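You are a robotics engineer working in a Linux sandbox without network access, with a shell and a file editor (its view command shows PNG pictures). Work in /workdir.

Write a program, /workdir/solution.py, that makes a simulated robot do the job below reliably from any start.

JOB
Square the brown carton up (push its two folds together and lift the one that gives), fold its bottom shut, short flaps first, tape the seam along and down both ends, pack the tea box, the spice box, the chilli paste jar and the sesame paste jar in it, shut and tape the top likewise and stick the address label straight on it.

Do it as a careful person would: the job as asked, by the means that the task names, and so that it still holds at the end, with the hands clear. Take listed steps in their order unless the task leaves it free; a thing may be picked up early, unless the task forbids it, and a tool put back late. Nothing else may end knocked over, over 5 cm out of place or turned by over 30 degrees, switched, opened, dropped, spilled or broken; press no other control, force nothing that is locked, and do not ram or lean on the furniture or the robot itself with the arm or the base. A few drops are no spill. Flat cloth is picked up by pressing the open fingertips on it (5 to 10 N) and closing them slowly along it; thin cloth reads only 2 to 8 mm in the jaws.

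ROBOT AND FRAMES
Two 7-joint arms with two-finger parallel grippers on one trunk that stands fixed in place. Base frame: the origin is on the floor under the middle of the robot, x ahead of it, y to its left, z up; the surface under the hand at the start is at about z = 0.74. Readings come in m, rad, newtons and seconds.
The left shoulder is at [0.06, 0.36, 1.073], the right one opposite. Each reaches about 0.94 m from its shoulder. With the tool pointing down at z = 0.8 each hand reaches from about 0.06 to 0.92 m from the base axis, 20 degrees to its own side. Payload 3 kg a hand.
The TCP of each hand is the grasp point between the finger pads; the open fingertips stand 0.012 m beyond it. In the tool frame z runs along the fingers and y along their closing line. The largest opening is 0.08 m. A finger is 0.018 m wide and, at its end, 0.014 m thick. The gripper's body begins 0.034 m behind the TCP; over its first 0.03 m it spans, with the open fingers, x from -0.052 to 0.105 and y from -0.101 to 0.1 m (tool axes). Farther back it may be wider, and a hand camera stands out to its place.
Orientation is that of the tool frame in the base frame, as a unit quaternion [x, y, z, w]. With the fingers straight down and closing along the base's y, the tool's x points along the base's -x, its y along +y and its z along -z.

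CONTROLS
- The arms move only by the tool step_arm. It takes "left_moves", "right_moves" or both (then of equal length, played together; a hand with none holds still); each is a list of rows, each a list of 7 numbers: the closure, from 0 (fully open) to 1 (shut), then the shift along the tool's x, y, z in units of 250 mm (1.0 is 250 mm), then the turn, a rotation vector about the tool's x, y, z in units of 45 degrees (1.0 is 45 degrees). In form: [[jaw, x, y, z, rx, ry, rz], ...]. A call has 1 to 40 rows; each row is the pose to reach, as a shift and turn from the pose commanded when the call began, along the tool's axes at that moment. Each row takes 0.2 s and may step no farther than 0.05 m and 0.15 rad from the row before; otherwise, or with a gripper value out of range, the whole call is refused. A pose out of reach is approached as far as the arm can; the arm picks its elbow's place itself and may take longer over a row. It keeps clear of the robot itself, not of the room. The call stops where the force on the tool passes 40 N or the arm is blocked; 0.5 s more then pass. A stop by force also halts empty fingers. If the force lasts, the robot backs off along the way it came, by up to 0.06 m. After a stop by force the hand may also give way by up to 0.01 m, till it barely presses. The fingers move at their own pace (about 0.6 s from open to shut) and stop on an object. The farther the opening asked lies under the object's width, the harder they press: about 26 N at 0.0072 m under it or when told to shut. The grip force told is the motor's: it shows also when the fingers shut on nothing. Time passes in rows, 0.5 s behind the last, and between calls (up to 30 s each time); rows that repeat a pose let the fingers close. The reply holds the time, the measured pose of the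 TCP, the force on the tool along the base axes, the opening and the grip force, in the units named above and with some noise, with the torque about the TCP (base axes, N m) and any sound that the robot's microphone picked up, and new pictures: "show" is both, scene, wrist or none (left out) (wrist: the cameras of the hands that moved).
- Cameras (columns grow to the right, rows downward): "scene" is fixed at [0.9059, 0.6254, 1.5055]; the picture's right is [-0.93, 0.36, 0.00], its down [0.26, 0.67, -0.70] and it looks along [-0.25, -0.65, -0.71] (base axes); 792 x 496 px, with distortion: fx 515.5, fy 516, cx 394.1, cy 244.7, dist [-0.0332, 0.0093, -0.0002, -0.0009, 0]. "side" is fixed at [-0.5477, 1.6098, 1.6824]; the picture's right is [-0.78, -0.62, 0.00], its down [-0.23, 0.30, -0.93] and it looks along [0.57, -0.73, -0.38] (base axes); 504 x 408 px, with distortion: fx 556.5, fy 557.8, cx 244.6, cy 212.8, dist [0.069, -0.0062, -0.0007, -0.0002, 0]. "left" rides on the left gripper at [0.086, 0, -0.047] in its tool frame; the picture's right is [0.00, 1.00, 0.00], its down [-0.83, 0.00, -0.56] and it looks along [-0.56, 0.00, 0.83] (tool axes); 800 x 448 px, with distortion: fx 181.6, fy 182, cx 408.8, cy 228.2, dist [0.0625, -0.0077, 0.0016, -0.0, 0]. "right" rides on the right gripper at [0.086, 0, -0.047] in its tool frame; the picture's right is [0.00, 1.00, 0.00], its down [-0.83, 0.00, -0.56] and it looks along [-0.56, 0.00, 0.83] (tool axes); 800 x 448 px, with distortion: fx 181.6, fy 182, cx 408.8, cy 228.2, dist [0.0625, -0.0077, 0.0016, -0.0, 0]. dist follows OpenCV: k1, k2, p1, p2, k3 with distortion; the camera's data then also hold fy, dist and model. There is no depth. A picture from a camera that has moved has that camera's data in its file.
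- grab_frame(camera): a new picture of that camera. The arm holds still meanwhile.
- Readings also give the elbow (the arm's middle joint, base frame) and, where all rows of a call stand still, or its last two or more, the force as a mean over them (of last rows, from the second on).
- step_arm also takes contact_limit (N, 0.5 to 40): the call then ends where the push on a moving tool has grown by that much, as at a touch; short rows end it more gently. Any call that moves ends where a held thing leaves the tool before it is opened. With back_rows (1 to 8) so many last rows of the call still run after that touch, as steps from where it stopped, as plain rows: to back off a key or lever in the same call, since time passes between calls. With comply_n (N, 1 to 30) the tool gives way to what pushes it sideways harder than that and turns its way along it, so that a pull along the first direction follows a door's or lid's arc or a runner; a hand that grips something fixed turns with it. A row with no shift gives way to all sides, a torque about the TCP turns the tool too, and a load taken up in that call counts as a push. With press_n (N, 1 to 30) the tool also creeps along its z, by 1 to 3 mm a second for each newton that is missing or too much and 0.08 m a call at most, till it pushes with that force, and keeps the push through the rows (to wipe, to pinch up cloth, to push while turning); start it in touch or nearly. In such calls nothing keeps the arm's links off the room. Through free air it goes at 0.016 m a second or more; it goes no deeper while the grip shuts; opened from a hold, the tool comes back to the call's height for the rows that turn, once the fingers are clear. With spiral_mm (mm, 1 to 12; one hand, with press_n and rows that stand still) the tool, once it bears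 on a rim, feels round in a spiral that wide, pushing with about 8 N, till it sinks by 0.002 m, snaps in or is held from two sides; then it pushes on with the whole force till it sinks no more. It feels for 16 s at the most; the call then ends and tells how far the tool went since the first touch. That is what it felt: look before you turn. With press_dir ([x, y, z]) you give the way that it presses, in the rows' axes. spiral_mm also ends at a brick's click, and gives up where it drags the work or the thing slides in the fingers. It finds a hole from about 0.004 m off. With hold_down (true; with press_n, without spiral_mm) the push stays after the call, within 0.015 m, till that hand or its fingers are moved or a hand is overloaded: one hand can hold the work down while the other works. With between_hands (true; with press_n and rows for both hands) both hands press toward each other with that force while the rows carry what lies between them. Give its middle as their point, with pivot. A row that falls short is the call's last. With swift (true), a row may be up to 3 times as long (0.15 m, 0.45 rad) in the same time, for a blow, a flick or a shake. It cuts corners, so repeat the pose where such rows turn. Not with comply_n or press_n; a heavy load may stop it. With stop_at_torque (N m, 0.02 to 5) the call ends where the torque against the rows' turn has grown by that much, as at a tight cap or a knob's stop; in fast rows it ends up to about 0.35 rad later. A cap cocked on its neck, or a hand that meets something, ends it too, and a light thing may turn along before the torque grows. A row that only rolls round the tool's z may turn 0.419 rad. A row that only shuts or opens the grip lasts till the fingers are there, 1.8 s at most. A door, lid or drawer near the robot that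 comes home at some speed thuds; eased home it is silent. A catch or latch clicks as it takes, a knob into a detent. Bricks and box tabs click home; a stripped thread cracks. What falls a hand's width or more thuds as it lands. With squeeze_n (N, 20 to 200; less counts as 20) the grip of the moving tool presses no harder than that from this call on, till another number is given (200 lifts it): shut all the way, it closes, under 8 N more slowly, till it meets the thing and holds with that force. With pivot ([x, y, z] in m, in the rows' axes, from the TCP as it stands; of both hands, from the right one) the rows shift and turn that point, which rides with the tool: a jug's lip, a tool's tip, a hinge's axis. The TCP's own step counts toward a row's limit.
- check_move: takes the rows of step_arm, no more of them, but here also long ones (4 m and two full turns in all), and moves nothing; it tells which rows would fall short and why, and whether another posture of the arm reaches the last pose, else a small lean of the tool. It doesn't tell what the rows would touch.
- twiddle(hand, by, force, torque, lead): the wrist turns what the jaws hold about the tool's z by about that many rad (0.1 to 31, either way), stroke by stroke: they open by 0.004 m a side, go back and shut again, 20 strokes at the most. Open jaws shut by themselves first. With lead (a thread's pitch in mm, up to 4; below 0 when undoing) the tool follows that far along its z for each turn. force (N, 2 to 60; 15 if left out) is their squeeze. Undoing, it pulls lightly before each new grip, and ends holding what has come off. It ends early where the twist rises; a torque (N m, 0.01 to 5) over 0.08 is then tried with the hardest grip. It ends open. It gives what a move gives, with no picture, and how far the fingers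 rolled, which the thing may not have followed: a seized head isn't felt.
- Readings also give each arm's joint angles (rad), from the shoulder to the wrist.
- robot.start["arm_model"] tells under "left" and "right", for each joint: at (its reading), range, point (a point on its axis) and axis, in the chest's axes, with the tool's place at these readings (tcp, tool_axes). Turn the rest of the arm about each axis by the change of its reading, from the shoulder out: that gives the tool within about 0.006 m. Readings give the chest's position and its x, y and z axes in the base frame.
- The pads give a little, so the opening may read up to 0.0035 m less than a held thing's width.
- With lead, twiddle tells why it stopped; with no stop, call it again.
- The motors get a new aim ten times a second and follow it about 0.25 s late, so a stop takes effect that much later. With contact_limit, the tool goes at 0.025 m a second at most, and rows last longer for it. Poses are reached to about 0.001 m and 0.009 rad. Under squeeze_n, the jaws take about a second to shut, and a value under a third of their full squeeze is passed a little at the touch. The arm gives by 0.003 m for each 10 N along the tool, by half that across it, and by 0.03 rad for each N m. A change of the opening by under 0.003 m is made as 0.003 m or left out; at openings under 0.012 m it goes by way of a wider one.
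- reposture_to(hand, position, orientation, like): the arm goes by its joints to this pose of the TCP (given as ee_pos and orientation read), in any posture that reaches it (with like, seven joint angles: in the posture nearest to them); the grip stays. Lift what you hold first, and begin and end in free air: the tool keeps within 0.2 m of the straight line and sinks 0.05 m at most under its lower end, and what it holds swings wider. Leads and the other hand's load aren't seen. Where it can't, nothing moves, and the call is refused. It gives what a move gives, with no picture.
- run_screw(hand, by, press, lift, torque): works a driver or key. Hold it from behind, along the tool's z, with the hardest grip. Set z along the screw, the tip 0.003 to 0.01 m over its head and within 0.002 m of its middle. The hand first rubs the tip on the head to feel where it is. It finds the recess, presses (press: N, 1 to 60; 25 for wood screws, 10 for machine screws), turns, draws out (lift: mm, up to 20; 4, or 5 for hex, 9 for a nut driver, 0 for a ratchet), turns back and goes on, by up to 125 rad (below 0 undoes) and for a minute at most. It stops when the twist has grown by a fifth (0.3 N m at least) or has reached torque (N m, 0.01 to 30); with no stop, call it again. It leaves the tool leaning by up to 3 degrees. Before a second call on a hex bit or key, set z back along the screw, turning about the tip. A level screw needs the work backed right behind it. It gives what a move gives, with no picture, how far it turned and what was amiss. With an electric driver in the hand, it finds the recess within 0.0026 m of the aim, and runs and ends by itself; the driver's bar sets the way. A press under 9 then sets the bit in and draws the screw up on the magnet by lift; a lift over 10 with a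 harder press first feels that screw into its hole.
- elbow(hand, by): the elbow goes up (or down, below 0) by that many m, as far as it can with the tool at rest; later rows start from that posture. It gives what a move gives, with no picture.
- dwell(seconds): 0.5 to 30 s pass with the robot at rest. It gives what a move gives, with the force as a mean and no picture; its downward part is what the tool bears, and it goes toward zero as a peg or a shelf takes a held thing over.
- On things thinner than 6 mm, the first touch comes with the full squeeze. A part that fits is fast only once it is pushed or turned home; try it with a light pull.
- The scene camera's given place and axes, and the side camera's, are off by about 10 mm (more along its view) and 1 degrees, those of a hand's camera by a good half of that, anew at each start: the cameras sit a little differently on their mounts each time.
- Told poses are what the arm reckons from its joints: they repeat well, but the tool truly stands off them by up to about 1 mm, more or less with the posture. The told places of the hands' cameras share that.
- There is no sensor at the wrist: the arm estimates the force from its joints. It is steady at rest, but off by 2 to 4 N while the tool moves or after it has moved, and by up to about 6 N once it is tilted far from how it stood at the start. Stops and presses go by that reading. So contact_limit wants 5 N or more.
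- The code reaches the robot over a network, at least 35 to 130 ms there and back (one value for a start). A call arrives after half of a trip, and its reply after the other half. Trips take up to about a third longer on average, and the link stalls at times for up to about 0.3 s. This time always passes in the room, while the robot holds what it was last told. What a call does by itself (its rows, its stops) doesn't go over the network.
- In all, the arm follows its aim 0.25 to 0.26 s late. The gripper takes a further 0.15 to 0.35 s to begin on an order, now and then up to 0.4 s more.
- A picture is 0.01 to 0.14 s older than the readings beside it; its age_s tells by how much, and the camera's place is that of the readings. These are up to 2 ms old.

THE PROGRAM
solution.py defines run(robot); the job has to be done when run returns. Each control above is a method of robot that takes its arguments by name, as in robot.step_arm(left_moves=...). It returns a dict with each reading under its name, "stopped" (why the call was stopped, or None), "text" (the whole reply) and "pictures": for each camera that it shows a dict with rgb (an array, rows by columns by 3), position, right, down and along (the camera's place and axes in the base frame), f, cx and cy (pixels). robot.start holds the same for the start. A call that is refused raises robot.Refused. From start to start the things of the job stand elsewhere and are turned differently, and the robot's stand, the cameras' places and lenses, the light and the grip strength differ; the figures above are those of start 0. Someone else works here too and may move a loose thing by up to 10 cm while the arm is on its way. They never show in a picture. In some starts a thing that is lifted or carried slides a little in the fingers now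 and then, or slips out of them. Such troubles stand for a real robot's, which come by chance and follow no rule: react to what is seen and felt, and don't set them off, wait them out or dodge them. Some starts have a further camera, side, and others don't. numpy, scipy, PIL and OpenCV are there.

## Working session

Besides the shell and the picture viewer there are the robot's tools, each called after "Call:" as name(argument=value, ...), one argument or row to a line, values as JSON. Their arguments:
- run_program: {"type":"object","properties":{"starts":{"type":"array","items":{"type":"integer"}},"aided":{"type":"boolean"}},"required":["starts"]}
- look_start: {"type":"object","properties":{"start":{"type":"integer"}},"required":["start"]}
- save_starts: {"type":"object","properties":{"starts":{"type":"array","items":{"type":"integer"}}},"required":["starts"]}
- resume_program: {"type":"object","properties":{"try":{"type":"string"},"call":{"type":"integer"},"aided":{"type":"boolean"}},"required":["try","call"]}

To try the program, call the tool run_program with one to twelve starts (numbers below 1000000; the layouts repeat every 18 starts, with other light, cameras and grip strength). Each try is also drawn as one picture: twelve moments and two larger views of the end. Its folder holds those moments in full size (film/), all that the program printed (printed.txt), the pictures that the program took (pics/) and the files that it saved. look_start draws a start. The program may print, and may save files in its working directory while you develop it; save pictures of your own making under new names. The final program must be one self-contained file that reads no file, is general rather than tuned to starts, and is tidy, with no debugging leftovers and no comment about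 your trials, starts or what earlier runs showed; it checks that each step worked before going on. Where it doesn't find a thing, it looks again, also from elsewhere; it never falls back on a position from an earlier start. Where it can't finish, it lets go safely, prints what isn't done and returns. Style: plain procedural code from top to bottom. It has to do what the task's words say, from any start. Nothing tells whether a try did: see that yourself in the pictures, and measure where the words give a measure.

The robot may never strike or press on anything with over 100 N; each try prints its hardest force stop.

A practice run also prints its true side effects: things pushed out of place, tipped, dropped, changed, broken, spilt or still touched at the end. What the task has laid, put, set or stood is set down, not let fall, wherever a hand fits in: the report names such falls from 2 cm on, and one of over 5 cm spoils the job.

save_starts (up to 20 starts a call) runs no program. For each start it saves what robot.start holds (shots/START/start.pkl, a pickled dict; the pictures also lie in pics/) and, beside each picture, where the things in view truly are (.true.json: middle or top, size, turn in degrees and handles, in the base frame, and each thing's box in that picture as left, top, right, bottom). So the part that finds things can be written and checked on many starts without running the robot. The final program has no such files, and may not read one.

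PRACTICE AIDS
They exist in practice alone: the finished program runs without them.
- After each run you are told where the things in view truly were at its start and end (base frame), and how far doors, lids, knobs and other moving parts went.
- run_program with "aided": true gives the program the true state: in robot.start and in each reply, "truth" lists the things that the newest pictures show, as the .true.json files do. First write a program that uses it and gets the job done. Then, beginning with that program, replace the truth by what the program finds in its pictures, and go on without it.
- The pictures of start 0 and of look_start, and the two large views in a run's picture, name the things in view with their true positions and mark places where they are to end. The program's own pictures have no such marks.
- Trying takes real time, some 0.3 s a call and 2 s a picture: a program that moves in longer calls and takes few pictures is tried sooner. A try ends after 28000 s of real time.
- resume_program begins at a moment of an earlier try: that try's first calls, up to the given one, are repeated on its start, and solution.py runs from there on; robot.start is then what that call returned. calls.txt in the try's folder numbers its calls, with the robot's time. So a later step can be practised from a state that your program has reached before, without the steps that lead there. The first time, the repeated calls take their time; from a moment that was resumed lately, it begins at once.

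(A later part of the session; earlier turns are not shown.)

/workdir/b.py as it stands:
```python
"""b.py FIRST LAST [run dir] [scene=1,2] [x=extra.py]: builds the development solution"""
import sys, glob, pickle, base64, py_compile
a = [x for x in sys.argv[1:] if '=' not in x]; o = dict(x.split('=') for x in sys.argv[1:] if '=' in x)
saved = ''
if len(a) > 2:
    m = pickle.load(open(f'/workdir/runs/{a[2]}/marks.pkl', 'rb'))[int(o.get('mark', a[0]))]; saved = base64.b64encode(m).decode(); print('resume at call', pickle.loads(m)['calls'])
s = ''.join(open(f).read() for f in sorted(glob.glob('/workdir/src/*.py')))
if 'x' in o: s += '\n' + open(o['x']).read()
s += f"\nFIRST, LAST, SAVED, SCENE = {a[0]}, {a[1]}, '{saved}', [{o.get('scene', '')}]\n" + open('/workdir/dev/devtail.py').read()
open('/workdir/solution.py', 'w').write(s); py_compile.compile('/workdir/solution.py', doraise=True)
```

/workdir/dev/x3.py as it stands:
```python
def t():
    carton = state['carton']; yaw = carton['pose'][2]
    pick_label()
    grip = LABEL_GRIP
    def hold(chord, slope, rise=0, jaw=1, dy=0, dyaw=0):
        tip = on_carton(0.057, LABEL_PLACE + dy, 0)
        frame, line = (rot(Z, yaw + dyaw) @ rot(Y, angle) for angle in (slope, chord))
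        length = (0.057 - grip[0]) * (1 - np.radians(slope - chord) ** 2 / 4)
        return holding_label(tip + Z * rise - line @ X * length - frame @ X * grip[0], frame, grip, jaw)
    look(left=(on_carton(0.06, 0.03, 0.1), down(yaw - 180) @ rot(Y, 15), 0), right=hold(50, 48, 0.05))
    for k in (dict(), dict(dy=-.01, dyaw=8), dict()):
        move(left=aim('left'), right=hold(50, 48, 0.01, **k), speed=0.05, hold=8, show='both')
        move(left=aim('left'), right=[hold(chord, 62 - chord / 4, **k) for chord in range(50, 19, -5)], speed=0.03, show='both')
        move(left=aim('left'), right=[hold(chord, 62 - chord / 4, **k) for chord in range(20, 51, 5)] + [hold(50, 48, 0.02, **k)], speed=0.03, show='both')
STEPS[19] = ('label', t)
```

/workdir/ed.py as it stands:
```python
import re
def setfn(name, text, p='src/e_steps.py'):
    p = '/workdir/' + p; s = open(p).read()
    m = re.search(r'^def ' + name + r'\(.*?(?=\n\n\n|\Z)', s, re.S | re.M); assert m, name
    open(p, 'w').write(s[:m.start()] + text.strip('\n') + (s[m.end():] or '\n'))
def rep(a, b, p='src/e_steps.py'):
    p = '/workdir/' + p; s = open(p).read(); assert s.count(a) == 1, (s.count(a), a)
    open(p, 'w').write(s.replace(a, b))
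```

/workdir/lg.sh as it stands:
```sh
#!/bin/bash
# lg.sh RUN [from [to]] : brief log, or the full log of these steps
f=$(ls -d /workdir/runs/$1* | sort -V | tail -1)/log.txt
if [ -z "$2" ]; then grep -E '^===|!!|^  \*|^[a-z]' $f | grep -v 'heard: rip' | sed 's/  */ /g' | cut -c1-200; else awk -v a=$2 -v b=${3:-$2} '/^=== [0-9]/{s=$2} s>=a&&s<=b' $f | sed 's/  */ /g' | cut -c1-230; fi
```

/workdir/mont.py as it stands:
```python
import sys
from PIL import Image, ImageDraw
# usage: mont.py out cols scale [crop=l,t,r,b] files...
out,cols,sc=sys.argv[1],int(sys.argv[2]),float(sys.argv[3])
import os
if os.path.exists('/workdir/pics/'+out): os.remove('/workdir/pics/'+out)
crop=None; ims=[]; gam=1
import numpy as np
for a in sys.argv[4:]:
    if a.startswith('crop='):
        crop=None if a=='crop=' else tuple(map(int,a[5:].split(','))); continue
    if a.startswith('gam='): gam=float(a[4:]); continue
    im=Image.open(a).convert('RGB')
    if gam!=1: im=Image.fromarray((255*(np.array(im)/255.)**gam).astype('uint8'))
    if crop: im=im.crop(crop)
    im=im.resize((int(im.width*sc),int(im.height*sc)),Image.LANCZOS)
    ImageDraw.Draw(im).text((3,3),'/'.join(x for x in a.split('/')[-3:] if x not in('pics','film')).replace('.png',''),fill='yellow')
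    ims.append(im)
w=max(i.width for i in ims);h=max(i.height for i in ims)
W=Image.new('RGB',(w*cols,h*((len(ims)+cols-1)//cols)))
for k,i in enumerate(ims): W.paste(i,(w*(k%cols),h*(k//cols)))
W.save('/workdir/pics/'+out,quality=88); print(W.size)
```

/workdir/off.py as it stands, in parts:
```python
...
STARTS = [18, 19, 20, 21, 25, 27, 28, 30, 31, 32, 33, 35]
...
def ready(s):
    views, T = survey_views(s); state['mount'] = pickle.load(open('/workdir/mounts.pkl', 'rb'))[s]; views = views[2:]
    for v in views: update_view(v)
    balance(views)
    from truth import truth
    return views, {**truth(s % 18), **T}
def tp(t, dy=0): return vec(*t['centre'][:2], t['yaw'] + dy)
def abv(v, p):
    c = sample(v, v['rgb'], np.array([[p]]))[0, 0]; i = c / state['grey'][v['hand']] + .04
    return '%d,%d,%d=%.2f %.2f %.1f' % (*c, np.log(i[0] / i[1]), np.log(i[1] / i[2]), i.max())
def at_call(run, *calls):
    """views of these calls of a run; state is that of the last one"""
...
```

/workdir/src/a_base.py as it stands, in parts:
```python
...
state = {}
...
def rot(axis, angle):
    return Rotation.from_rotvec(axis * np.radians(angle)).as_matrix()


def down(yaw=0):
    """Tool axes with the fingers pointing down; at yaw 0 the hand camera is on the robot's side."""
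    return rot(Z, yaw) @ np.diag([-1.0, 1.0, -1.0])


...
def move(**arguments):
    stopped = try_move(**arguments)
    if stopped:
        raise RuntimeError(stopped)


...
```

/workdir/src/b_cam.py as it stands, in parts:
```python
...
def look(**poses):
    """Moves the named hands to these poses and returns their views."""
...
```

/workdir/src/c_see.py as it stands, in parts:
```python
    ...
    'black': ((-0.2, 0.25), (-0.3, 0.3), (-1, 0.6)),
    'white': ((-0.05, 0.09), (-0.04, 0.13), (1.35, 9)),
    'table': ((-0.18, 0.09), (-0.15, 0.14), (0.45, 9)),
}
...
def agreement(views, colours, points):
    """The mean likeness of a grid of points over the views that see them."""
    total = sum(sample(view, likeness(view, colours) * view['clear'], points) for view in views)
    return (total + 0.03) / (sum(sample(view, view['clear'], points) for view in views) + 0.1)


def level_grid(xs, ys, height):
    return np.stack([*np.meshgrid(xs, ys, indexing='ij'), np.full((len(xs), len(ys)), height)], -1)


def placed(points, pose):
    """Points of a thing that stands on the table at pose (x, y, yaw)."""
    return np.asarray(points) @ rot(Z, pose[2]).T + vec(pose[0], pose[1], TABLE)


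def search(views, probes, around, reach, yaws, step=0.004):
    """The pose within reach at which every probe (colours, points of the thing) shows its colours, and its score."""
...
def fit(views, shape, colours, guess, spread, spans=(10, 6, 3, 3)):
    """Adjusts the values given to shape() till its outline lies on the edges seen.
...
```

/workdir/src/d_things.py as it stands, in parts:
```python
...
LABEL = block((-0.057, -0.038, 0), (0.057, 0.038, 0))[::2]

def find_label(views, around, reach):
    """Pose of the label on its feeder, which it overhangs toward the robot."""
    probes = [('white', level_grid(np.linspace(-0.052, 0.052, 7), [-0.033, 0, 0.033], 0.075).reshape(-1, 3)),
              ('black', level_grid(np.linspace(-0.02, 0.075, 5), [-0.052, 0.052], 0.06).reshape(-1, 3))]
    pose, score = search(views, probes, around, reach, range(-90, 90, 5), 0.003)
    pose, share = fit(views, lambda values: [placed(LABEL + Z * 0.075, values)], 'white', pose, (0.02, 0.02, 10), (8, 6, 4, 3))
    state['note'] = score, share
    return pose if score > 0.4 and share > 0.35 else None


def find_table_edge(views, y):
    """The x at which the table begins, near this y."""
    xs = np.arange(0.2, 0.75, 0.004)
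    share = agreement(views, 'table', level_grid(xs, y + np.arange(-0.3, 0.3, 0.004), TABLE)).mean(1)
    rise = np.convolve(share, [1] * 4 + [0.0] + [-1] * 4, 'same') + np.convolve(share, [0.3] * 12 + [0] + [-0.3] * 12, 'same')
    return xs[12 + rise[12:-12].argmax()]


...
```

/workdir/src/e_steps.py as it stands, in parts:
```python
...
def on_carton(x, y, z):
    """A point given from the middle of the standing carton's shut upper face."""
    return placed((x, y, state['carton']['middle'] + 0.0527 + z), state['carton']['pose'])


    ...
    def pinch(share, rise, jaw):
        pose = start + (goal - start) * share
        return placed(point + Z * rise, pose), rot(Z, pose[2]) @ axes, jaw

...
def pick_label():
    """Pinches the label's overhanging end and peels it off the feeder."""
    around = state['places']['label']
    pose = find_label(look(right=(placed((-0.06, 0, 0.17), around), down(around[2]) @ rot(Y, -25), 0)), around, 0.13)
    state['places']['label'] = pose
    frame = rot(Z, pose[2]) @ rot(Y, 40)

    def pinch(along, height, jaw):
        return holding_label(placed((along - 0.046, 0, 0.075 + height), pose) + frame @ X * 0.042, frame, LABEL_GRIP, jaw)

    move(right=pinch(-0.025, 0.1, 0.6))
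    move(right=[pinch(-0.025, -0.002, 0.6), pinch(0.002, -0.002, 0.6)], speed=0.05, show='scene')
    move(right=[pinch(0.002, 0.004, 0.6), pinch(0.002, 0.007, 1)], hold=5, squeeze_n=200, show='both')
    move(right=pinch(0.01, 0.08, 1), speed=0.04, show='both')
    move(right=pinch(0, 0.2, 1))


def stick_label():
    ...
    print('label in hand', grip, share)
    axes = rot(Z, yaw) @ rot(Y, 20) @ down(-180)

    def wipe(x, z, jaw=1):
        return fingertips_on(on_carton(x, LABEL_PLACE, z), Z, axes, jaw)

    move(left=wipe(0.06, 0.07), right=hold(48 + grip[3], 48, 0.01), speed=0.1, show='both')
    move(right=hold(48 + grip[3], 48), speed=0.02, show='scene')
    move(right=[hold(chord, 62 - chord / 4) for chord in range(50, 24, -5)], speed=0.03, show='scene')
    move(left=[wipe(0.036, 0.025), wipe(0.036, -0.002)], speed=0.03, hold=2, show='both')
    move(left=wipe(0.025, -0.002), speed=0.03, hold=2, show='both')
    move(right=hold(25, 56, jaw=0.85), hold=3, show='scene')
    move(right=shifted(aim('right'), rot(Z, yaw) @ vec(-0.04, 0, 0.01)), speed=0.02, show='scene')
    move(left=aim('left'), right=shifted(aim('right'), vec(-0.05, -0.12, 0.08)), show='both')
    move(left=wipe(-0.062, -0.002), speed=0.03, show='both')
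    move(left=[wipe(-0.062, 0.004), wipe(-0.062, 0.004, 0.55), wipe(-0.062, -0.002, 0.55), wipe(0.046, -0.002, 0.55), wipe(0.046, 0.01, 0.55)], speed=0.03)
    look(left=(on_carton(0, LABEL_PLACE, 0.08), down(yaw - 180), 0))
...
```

```bash
cd /workdir && python3 - <<'E'
from ed import *
setfn('find_label','''def find_label(views, around, reach):
    """Pose of the label on its feeder, which it overhangs toward the robot."""
    probes = [('white', level_grid(np.linspace(-0.052, 0.052, 7), [-0.034, 0.034], 0.075).reshape(-1, 3)),
              ('dark', level_grid(np.linspace(-0.02, 0.075, 5), [-0.05, 0.05], 0.07).reshape(-1, 3))]
    fits = []
    for first in range(-90, 90, 36):
        pose, score = search(views, probes, around, reach, range(first, first + 36, 6), 0.003)
        pose, share = fit(views, lambda values: [placed(LABEL + Z * 0.075, values)], 'white', pose, (0.02, 0.02, 15), (8, 6, 4, 3))
        fits.append((pose, score * share))
    pose, quality = max(fits, key=lambda entry: entry[1])
    state['note'] = [entry[1] for entry in fits]
    return pose if quality > 0.3 else None
''','src/d_things.py')
rep("""    'white': (""","""    'dark': ((-0.25, 0.05), (-0.3, 0.08), (-1, 0.95)),
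    'white': (""",'src/c_see.py')
E
cat > /tmp/t.py <<'E'
exec(open('/workdir/off.py').read())
for run,n in (('043',241),('045',239)):
    views=at_call(run,n); print(find_label(views,state['places']['label'],0.13),np.round(state['note'],2), [abv(views[0],placed(p,(0.916,-0.255,-1))) for p in ((0,.05,.074),(0.07,0,.074),(-.05,.034,.075),(.05,.034,.075))])
for s in STARTS:
    views,T=ready(s); t=time.time(); p=find_label(views,(0.75,-0.25),0.45); print(s,p-tp(T['address label'],90),np.round(state['note'],2),round(time.time()-t,1), tp(T['address label'],90))
E
python3 /tmp/t.py
```

```text
[ 0.919  -0.2546 -1.6495] [0.29 0.04 0.3  0.2  0.17] ['52,50,52=-0.03 -0.06 0.7', '53,51,52=-0.04 -0.04 0.7', '99,94,92=-0.02 -0.01 1.2', '215,197,182=0.01 0.04 2.5']
[ 0.916  -0.2551 -1.4546] [0.25 0.14 0.9  0.56 0.24] ['58,57,57=-0.05 -0.03 0.8', '53,51,51=-0.03 -0.03 0.7', '167,153,142=0.01 0.04 2.0', '216,197,183=0.02 0.04 2.5']
18 [-0.0005  0.0003 -0.1389] [0.23 0.8  0.88 0.22 0.24] 3.1 [  0.811  -0.238 -16.   ]
19 [-0.0011  0.0005 -0.2652] [0.33 0.54 0.74 0.65 0.27] 3.0 [ 0.855 -0.383 10.   ]
20 [-0.0012 -0.0001 -0.2398] [0.29 0.54 0.87 0.63 0.2 ] 3.0 [ 0.946 -0.313  2.   ]
21 [ 0.0012 -0.0012  0.0271] [0.28 0.59 0.8  0.61 0.29] 3.1 [ 0.75 -0.41  0.  ]
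25 [ 0.0003 -0.0002  0.3306] [0.29 0.67 0.86 0.36 0.34] 3.0 [  0.714  -0.24  -12.   ]
27 [-0.0004 -0.0003 -0.451 ] [0.23 0.53 0.9  0.6  0.23] 2.4 [ 0.916 -0.255 -1.   ]
28 [-0.0001  0.0006  0.0883] [0.27 0.56 0.89 0.64 0.28] 3.1 [ 0.882 -0.262  1.   ]
30 [-0.0007 -0.0001  0.3127] [0.35 0.57 0.75 0.62 0.3 ] 2.8 [ 0.799 -0.436  6.   ]
31 [ 0.0006 -0.0009 -0.0459] [0.29 0.48 0.63 0.53 0.23] 3.0 [ 0.888 -0.432  4.   ]
32 [-0.0023 -0.0008 -0.4644] [0.2  0.56 0.88 0.62 0.21] 2.8 [ 0.926 -0.34   2.   ]
33 [ 0.0007 -0.0006  0.0581] [0.23 0.57 0.82 0.6  0.23] 2.8 [ 0.8  -0.31  0.  ]
35 [ 0.0005  0.0004 -0.021 ] [0.22 0.54 0.88 0.63 0.22] 3.0 [ 0.9  -0.26  0.  ]
```

```bash
cd /workdir && python3 - <<'E'
from ed import *
rep("return pose if quality > 0.3 else None","return pose if quality > 0.4 else None",'src/d_things.py')
rep("'white': ((-0.05, 0.09), (-0.04, 0.13), (1.35, 9)),","'white': ((-0.07, 0.09), (-0.06, 0.13), (1.15, 9)),",'src/c_see.py')
rep("'table': ((","'grey': ((",'src/c_see.py'); rep("agreement(views, 'table'","agreement(views, 'grey'",'src/d_things.py')
E
python3 /tmp/t.py | cut -c1-70; python3 b.py 19 19 038_start27 mark=20 x=dev/x3.py
```

```text
[ 0.9161 -0.2546 -1.2875] [0.38 0.16 0.86 0.52 0.24] ['52,50,52=-0.03 
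[ 0.916  -0.2551 -1.4546] [0.31 0.16 0.91 0.58 0.25] ['58,57,57=-0.05 
18 [-0.0005  0.0003 -0.1313] [0.22 0.81 0.89 0.27 0.22] 2.9 [  0.811  
19 [-0.0011  0.0005 -0.312 ] [0.33 0.59 0.83 0.74 0.24] 3.0 [ 0.855 -0
20 [-0.0011 -0.0001 -0.2451] [0.29 0.5  0.91 0.68 0.25] 2.8 [ 0.946 -0
21 [ 0.0012 -0.0012 -0.0084] [0.35 0.64 0.86 0.67 0.31] 2.9 [ 0.75 -0.
25 [ 0.0003 -0.0002  0.3328] [0.29 0.71 0.88 0.42 0.32] 3.0 [  0.714  
27 [-0.0004 -0.0003 -0.448 ] [0.23 0.59 0.92 0.63 0.23] 2.9 [ 0.916 -0
28 [-0.0001  0.0006  0.0813] [0.25 0.53 0.92 0.68 0.26] 2.9 [ 0.882 -0
30 [-0.0006 -0.0001  0.2821] [0.33 0.62 0.83 0.7  0.28] 3.0 [ 0.799 -0
31 [ 0.0009 -0.0009 -0.1246] [0.36 0.6  0.8  0.66 0.27] 3.0 [ 0.888 -0
32 [-0.0022 -0.0008 -0.4653] [0.22 0.6  0.9  0.66 0.22] 3.0 [ 0.926 -0
33 [ 0.0007 -0.0006  0.0323] [0.19 0.61 0.87 0.66 0.2 ] 3.0 [ 0.8  -0.
35 [ 0.0005  0.0004 -0.0258] [0.24 0.59 0.9  0.67 0.23] 3.0 [ 0.9  -0.
resume at call 238
```

Call:
resume_program(
  try="038_start27",
  call=238,
  aided=true,
)

```text
start 27: the program ran to its end; ended at 649 s after 7 calls; force stops 0; side effects: order label is still touched; picture: runs/046_start27/film.png
truly, at the start (base frame, m): brown carton middle [0.627, 0.03, 0.742], turned -71.0 degrees; tea box middle [0.671, 0.327, 0.777], turned -81.0 degrees; brown carton inside top [0.585, 0.015, 0.818], turned -71.0 degrees; spice box middle [0.637, 0.213, 0.775], turned 142.0 degrees; chilli paste jar middle [0.866, 0.182, 0.777], turned -15.0 degrees; sesame paste jar middle [0.759, 0.247, 0.773], turned 84.0 degrees; address label middle [0.916, -0.255, 0.815], turned -91.0 degrees; brown carton back bottom flap middle [0.592, -0.141, 0.751], turned to 0.0 degrees (shut 90.0, open 0.0); brown carton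 back wall middle [0.676, -0.112, 0.751], turned to 178.0 degrees (shut 90.0, open 0.0); brown carton front bottom flap middle [0.543, 0.001, 0.742], turned to 0.0 degrees (shut 90.0, open 0.0); brown carton left bottom flap middle [0.537, 0.03, 0.748], turned to 0.0 degrees (shut 90.0, open 0.0); red tape gun middle [0.709, -0.31, 0.769], turned 17.0 degrees; brown carton left wall middle [0.617, 0.058, 0.748], turned to 2.0 degrees (shut 90.0, open 0.0); brown carton back top flap middle [0.76, -0.083, 0.751], turned to 0.0 degrees (shut 90.0, open 0.0); brown carton front top flap middle [0.711, 0.059, 0.742], turned to 0.0 degrees (shut 90.0, open 0.0); brown carton left top flap middle [0.698, 0.086, 0.748], turned to 0.0 degrees (shut 90.0, open 0.0)
truly, at the end (base frame, m): brown carton middle [0.6, -0.046, 0.792], turned 177.0 degrees; address label middle [0.745, -0.076, 0.956], turned -92.0 degrees; brown carton back top flap middle [0.602, 0.07, 0.843], turned to 90.3 degrees (shut 90.0, open 0.0); brown carton left top flap middle [0.67, 0.026, 0.839], turned to 90.0 degrees (shut 90.0, open 0.0); brown carton right top flap middle [0.533, 0.036, 0.839], turned to 90.0 degrees (shut 90.0, open 0.0); brown carton front top flap middle [0.602, -0.008, 0.843], turned to 90.3 degrees (shut 90.0, open 0.0); brown carton back wall middle [0.604, 0.108, 0.792], turned to 91.9 degrees (shut 90.0, open 0.0); brown carton left wall middle [0.709, 0.025, 0.792], turned to 88.1 degrees (shut 90.0, open 0.0); brown carton right wall middle [0.495, 0.037, 0.792], turned to 88.1 degrees (shut 90.0, open 0.0); brown carton back bottom flap middle [0.602, 0.07, 0.742], turned to 90.0 degrees (shut 90.0, open 0.0); red tape gun middle [0.708, -0.307, 0.769], turned 19.0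 degrees; label feeder middle [0.942, -0.255, 0.777], turned -91.0 degrees; carton leaflet middle [1.083, 0.076, 0.873], turned -99.0 degrees
truly, parts that move: brown carton back bottom flap turns from 90 (shut) to 0 (open) degrees: 0 at the start, 0 to 90 on the way, 90 at the end; brown carton back wall turns from 90 (shut) to 0 (open) degrees: 178 at the start, 91.9 to 178 on the way, 91.9 at the end; brown carton front bottom flap turns from 90 (shut) to 0 (open) degrees: 0 at the start, 0 to 0 on the way, 0 at the end; brown carton left bottom flap turns from 90 (shut) to 0 (open) degrees: 0 at the start, 0 to 0 on the way, 0 at the end; brown carton left wall turns from 90 (shut) to 0 (open) degrees: 2 at the start, 2 to 88.1 on the way, 88.1 at the end; brown carton back top flap turns from 90 (shut) to 0 (open) degrees: 0 at the start, 0 to 90.3 on the way, 90.3 at the end; brown carton front top flap turns from 90 (shut) to 0 (open) degrees: 0 at the start, 0 to 90.3 on the way, 90.3 at the end; brown carton left top flap turns from 90 (shut) to 0 (open) degrees: 0 at the start, 0 to 90 on the way, 90 at the end
```

```bash
cd /workdir && ./lg.sh 046 19 | sed 's/ b:.*//; s/l:6[0-9,]* F[-0-9,]* w80//'; python3 mont.py a.jpg 5 1.1 gam=0.8 crop=290,170,520,420 $(ls runs/046_start27/pics/*left.png | sort -V | head -5) crop=290,100,520,350 $(ls runs/046_start27/pics/*right.png | sort -V | sed -n '2p;3p;5p;6p;7p')
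```

```text
=== 19 label t=631.2
[239] r:856,-253,910 F-1,0,1 w80 |C600,-46,792 y177 t90 L916,-255,815 y-91.0 t0 z814,816
 * label 916,-255 -1.5 (31 16 91 58 25) true 916,-255,815 y-91 t0 
[240] r:836,-235,924 F0,1,0 w32 
[241] r:862,-236,822 F1,1,-1 w32 |C600,-46,792 y177 t90 L916,-255,815 y-91.0 t0 z814,816
[242] r:865,-236,837 e2,-0,7 F5,-1,8 w1 |C600,-46,792 y177 t90 L919,-255,826 y-91.0 t0 z815,836
[243] r:871,-237,904 F1,-0,-1 w0 |C600,-46,792 y177 t90 L910,-255,861 y-92.0 t50 z819,903
[244] r:860,-236,1024 F0,-0,0 w0 
[245] l:622,118,994 e-41,61,48 F0,-3,-0 w80 r:709,-58,1000 e119,-140,19 F1,-1,1 w0 !!left hand out of reach, approached as far as the arm can: row 7 (row 7: the arm would meet the other arm; short by 0.014 m and 0.14 rad); right h
=== FAILED move:128 < look:260 < t:1264 < run:1327 RuntimeError: a pose was out of reach
(1265, 275)
```

View /workdir/pics/a.jpg

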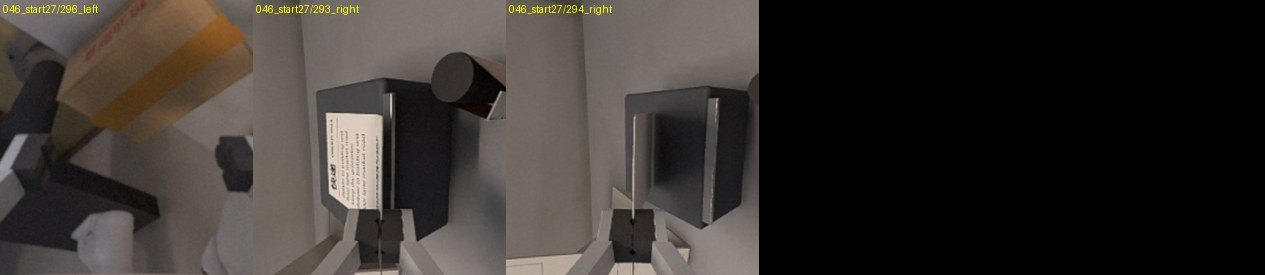

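```bash
cd /workdir && python3 - <<'E'
from ed import *
rep("[pinch(0.002, 0.004, 0.6), pinch(0.002, 0.007, 1)], hold=5","[pinch(0.002, 0.007, 0.85)] * 5 + [pinch(0.004, 0.015, 1)], hold=5")
rep("    look(left=(on_carton(0.06, 0.03, 0.1), down(yaw - 180) @ rot(Y, 15), 0), right=hold(50, 48, 0.05))","    move(left=(on_carton(0.1, 0.2, 0.17), down(yaw - 160), 0), right=hold(50, 48, 0.05))\n    look(left=(on_carton(0.09, 0.03, 0.09), down(yaw - 180) @ rot(Y, -10), 0))",'dev/x3.py')
rep("range(50, 19, -5)","range(50, 24, -5)",'dev/x3.py'); rep("range(20, 51, 5)","range(25, 51, 5)",'dev/x3.py')
E
python3 b.py 19 19 038_start27 mark=20 x=dev/x3.py
```

```text
resume at call 238
```

Call:
resume_program(
  try="038_start27",
  call=238,
  aided=true,
)

```text
start 27: the program ran to its end; ended at 681 s after 17 calls; force stops 0; side effects: order label is still touched; picture: runs/047_start27/film.png
truly, at the start (base frame, m): brown carton middle [0.627, 0.03, 0.742], turned -71.0 degrees; tea box middle [0.671, 0.327, 0.777], turned -81.0 degrees; brown carton inside top [0.585, 0.015, 0.818], turned -71.0 degrees; spice box middle [0.637, 0.213, 0.775], turned 142.0 degrees; chilli paste jar middle [0.866, 0.182, 0.777], turned -15.0 degrees; sesame paste jar middle [0.759, 0.247, 0.773], turned 84.0 degrees; address label middle [0.916, -0.255, 0.815], turned -91.0 degrees; brown carton back bottom flap middle [0.592, -0.141, 0.751], turned to 0.0 degrees (shut 90.0, open 0.0); brown carton back wall middle [0.676, -0.112, 0.751], turned to 178.0 degrees (shut 90.0, open 0.0); brown carton front bottom flap middle [0.543, 0.001, 0.742], turned to 0.0 degrees (shut 90.0, open 0.0); brown carton left bottom flap middle [0.537, 0.03, 0.748], turned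 to 0.0 degrees (shut 90.0, open 0.0); red tape gun middle [0.709, -0.31, 0.769], turned 17.0 degrees; brown carton left wall middle [0.617, 0.058, 0.748], turned to 2.0 degrees (shut 90.0, open 0.0); brown carton back top flap middle [0.76, -0.083, 0.751], turned to 0.0 degrees (shut 90.0, open 0.0); brown carton front top flap middle [0.711, 0.059, 0.742], turned to 0.0 degrees (shut 90.0, open 0.0); brown carton left top flap middle [0.698, 0.086, 0.748], turned to 0.0 degrees (shut 90.0, open 0.0)
truly, at the end (base frame, m): brown carton middle [0.591, -0.046, 0.792], turned 179.0 degrees; address label middle [0.625, 0.065, 0.899], turned -93.0 degrees; brown carton left top flap middle [0.659, 0.028, 0.839], turned to 89.9 degrees (shut 90.0, open 0.0); brown carton back top flap middle [0.589, 0.07, 0.843], turned to 90.2 degrees (shut 90.0, open 0.0); brown carton right top flap middle [0.522, 0.034, 0.839], turned to 89.9 degrees (shut 90.0, open 0.0); brown carton front top flap middle [0.592, -0.008, 0.843], turned to 90.2 degrees (shut 90.0, open 0.0); brown carton left wall middle [0.697, 0.028, 0.792], turned to 88.1 degrees (shut 90.0, open 0.0); brown carton back wall middle [0.59, 0.108, 0.792], turned to 91.9 degrees (shut 90.0, open 0.0); brown carton right wall middle [0.483, 0.034, 0.792], turned to 88.1 degrees (shut 90.0, open 0.0); brown carton back bottom flap middle [0.589, 0.07, 0.742], turned to 90.0 degrees (shut 90.0, open 0.0); red tape gun middle [0.708, -0.307, 0.769], turned 19.0 degrees; carton leaflet middle [1.083, 0.076, 0.873], turned -99.0 degrees; label feeder middle [0.943, -0.255, 0.777], turned -92.0 degrees
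truly, parts that move: brown carton back bottom flap turns from 90 (shut) to 0 (open) degrees: 0 at the start, 0 to 90 on the way, 90 at the end; brown carton back wall turns from 90 (shut) to 0 (open) degrees: 178 at the start, 91.9 to 178 on the way, 91.9 at the end; brown carton front bottom flap turns from 90 (shut) to 0 (open) degrees: 0 at the start, 0 to 0 on the way, 0 at the end; brown carton left bottom flap turns from 90 (shut) to 0 (open) degrees: 0 at the start, 0 to 0 on the way, 0 at the end; brown carton left wall turns from 90 (shut) to 0 (open) degrees: 2 at the start, 2 to 88.1 on the way, 88.1 at the end; brown carton back top flap turns from 90 (shut) to 0 (open) degrees: 0 at the start, 0 to 90.3 on the way, 90.2 at the end; brown carton front top flap turns from 90 (shut) to 0 (open) degrees: 0 at the start, 0 to 90.3 on the way, 90.2 at the end; brown carton left top flap turns from 90 (shut) to 0 (open) degrees: 0 at the start, 0 to 90 on the way, 89.9 at the end
```

```bash
cd /workdir && ./lg.sh 047 19 | sed 's/ b:.*//; s/l:6[0-9,]* F[-0-9,]* w80//'; python3 mont.py a.jpg 5 1.1 gam=0.8 crop=290,170,520,420 $(ls runs/047_start27/pics/*left.png | sort -V | sed -n '1p;3p;4p;6p;9p')
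```

```text
=== 19 label t=631.2
[239] r:856,-253,910 F-1,0,1 w80 |C600,-46,792 y177 t90 L916,-255,815 y-91.0 t0 z814,816
 * label 916,-255 -1.5 (31 16 91 58 25) true 916,-255,815 y-91 t0 
[240] r:836,-236,924 F0,1,0 w32 
[241] r:863,-236,821 F1,1,-0 w32 |C600,-46,792 y177 t90 L916,-255,815 y-91.0 t0 z814,816
[242] r:866,-237,841 e2,-2,3 F1,0,3 w0 |C600,-46,792 y177 t90 L916,-254,837 y-91.0 t37 z815,860
[243] r:871,-236,904 F0,0,-0 w0 |C600,-46,792 y177 t90 L912,-253,858 y-91.0 t51 z815,901
[244] r:860,-236,1024 F1,0,0 w0 
[245] l:713,225,1016 F1,-1,-0 w80 r:589,83,981 F2,0,0 w0 
[246]  |C600,-46,792 y177 t90 L625,65,930 y-93.0 t57 z883,977
[247]  r:590,83,941 F2,0,1 w0 |C600,-46,792 y177 t90 L626,65,891 y-93.0 t56 z844,937
[248]  r:568,84,889 F1,-0,1 w0 |C600,-46,792 y177 t90 L618,65,864 y-93.0 t11 z844,884
[249]  r:590,82,950 F2,-0,0 w0 |C596,-46,792 y177 t90 L626,65,900 y-93.0 t57 z853,946
[250]  r:587,62,941 F2,2,1 w0 |C596,-46,792 y177 t90 L626,50,891 y-85.0 t56 z845,937
[251]  r:566,61,889 F2,1,1 w0 |C596,-46,792 y177 t90 L619,50,864 y-85.0 t11 z845,884
[252]  r:587,62,951 F2,1,-1 w0 |C593,-46,792 y178 t90 L625,50,900 y-85.0 t57 z853,947
[253]  r:590,83,941 F1,-1,1 w0 |C593,-46,792 y178 t90 L627,66,891 y-93.0 t55 z844,937
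[254]  r:568,84,888 F1,-0,3 w0 |C593,-46,792 y178 t90 L619,65,864 y-93.0 t8 z845,884
[255]  r:590,82,950 F0,-1,-0 w0 |C591,-46,792 y179 t90 L625,65,899 y-93.0 t57 z852,946
=== END 681.1
(1265, 275)
```

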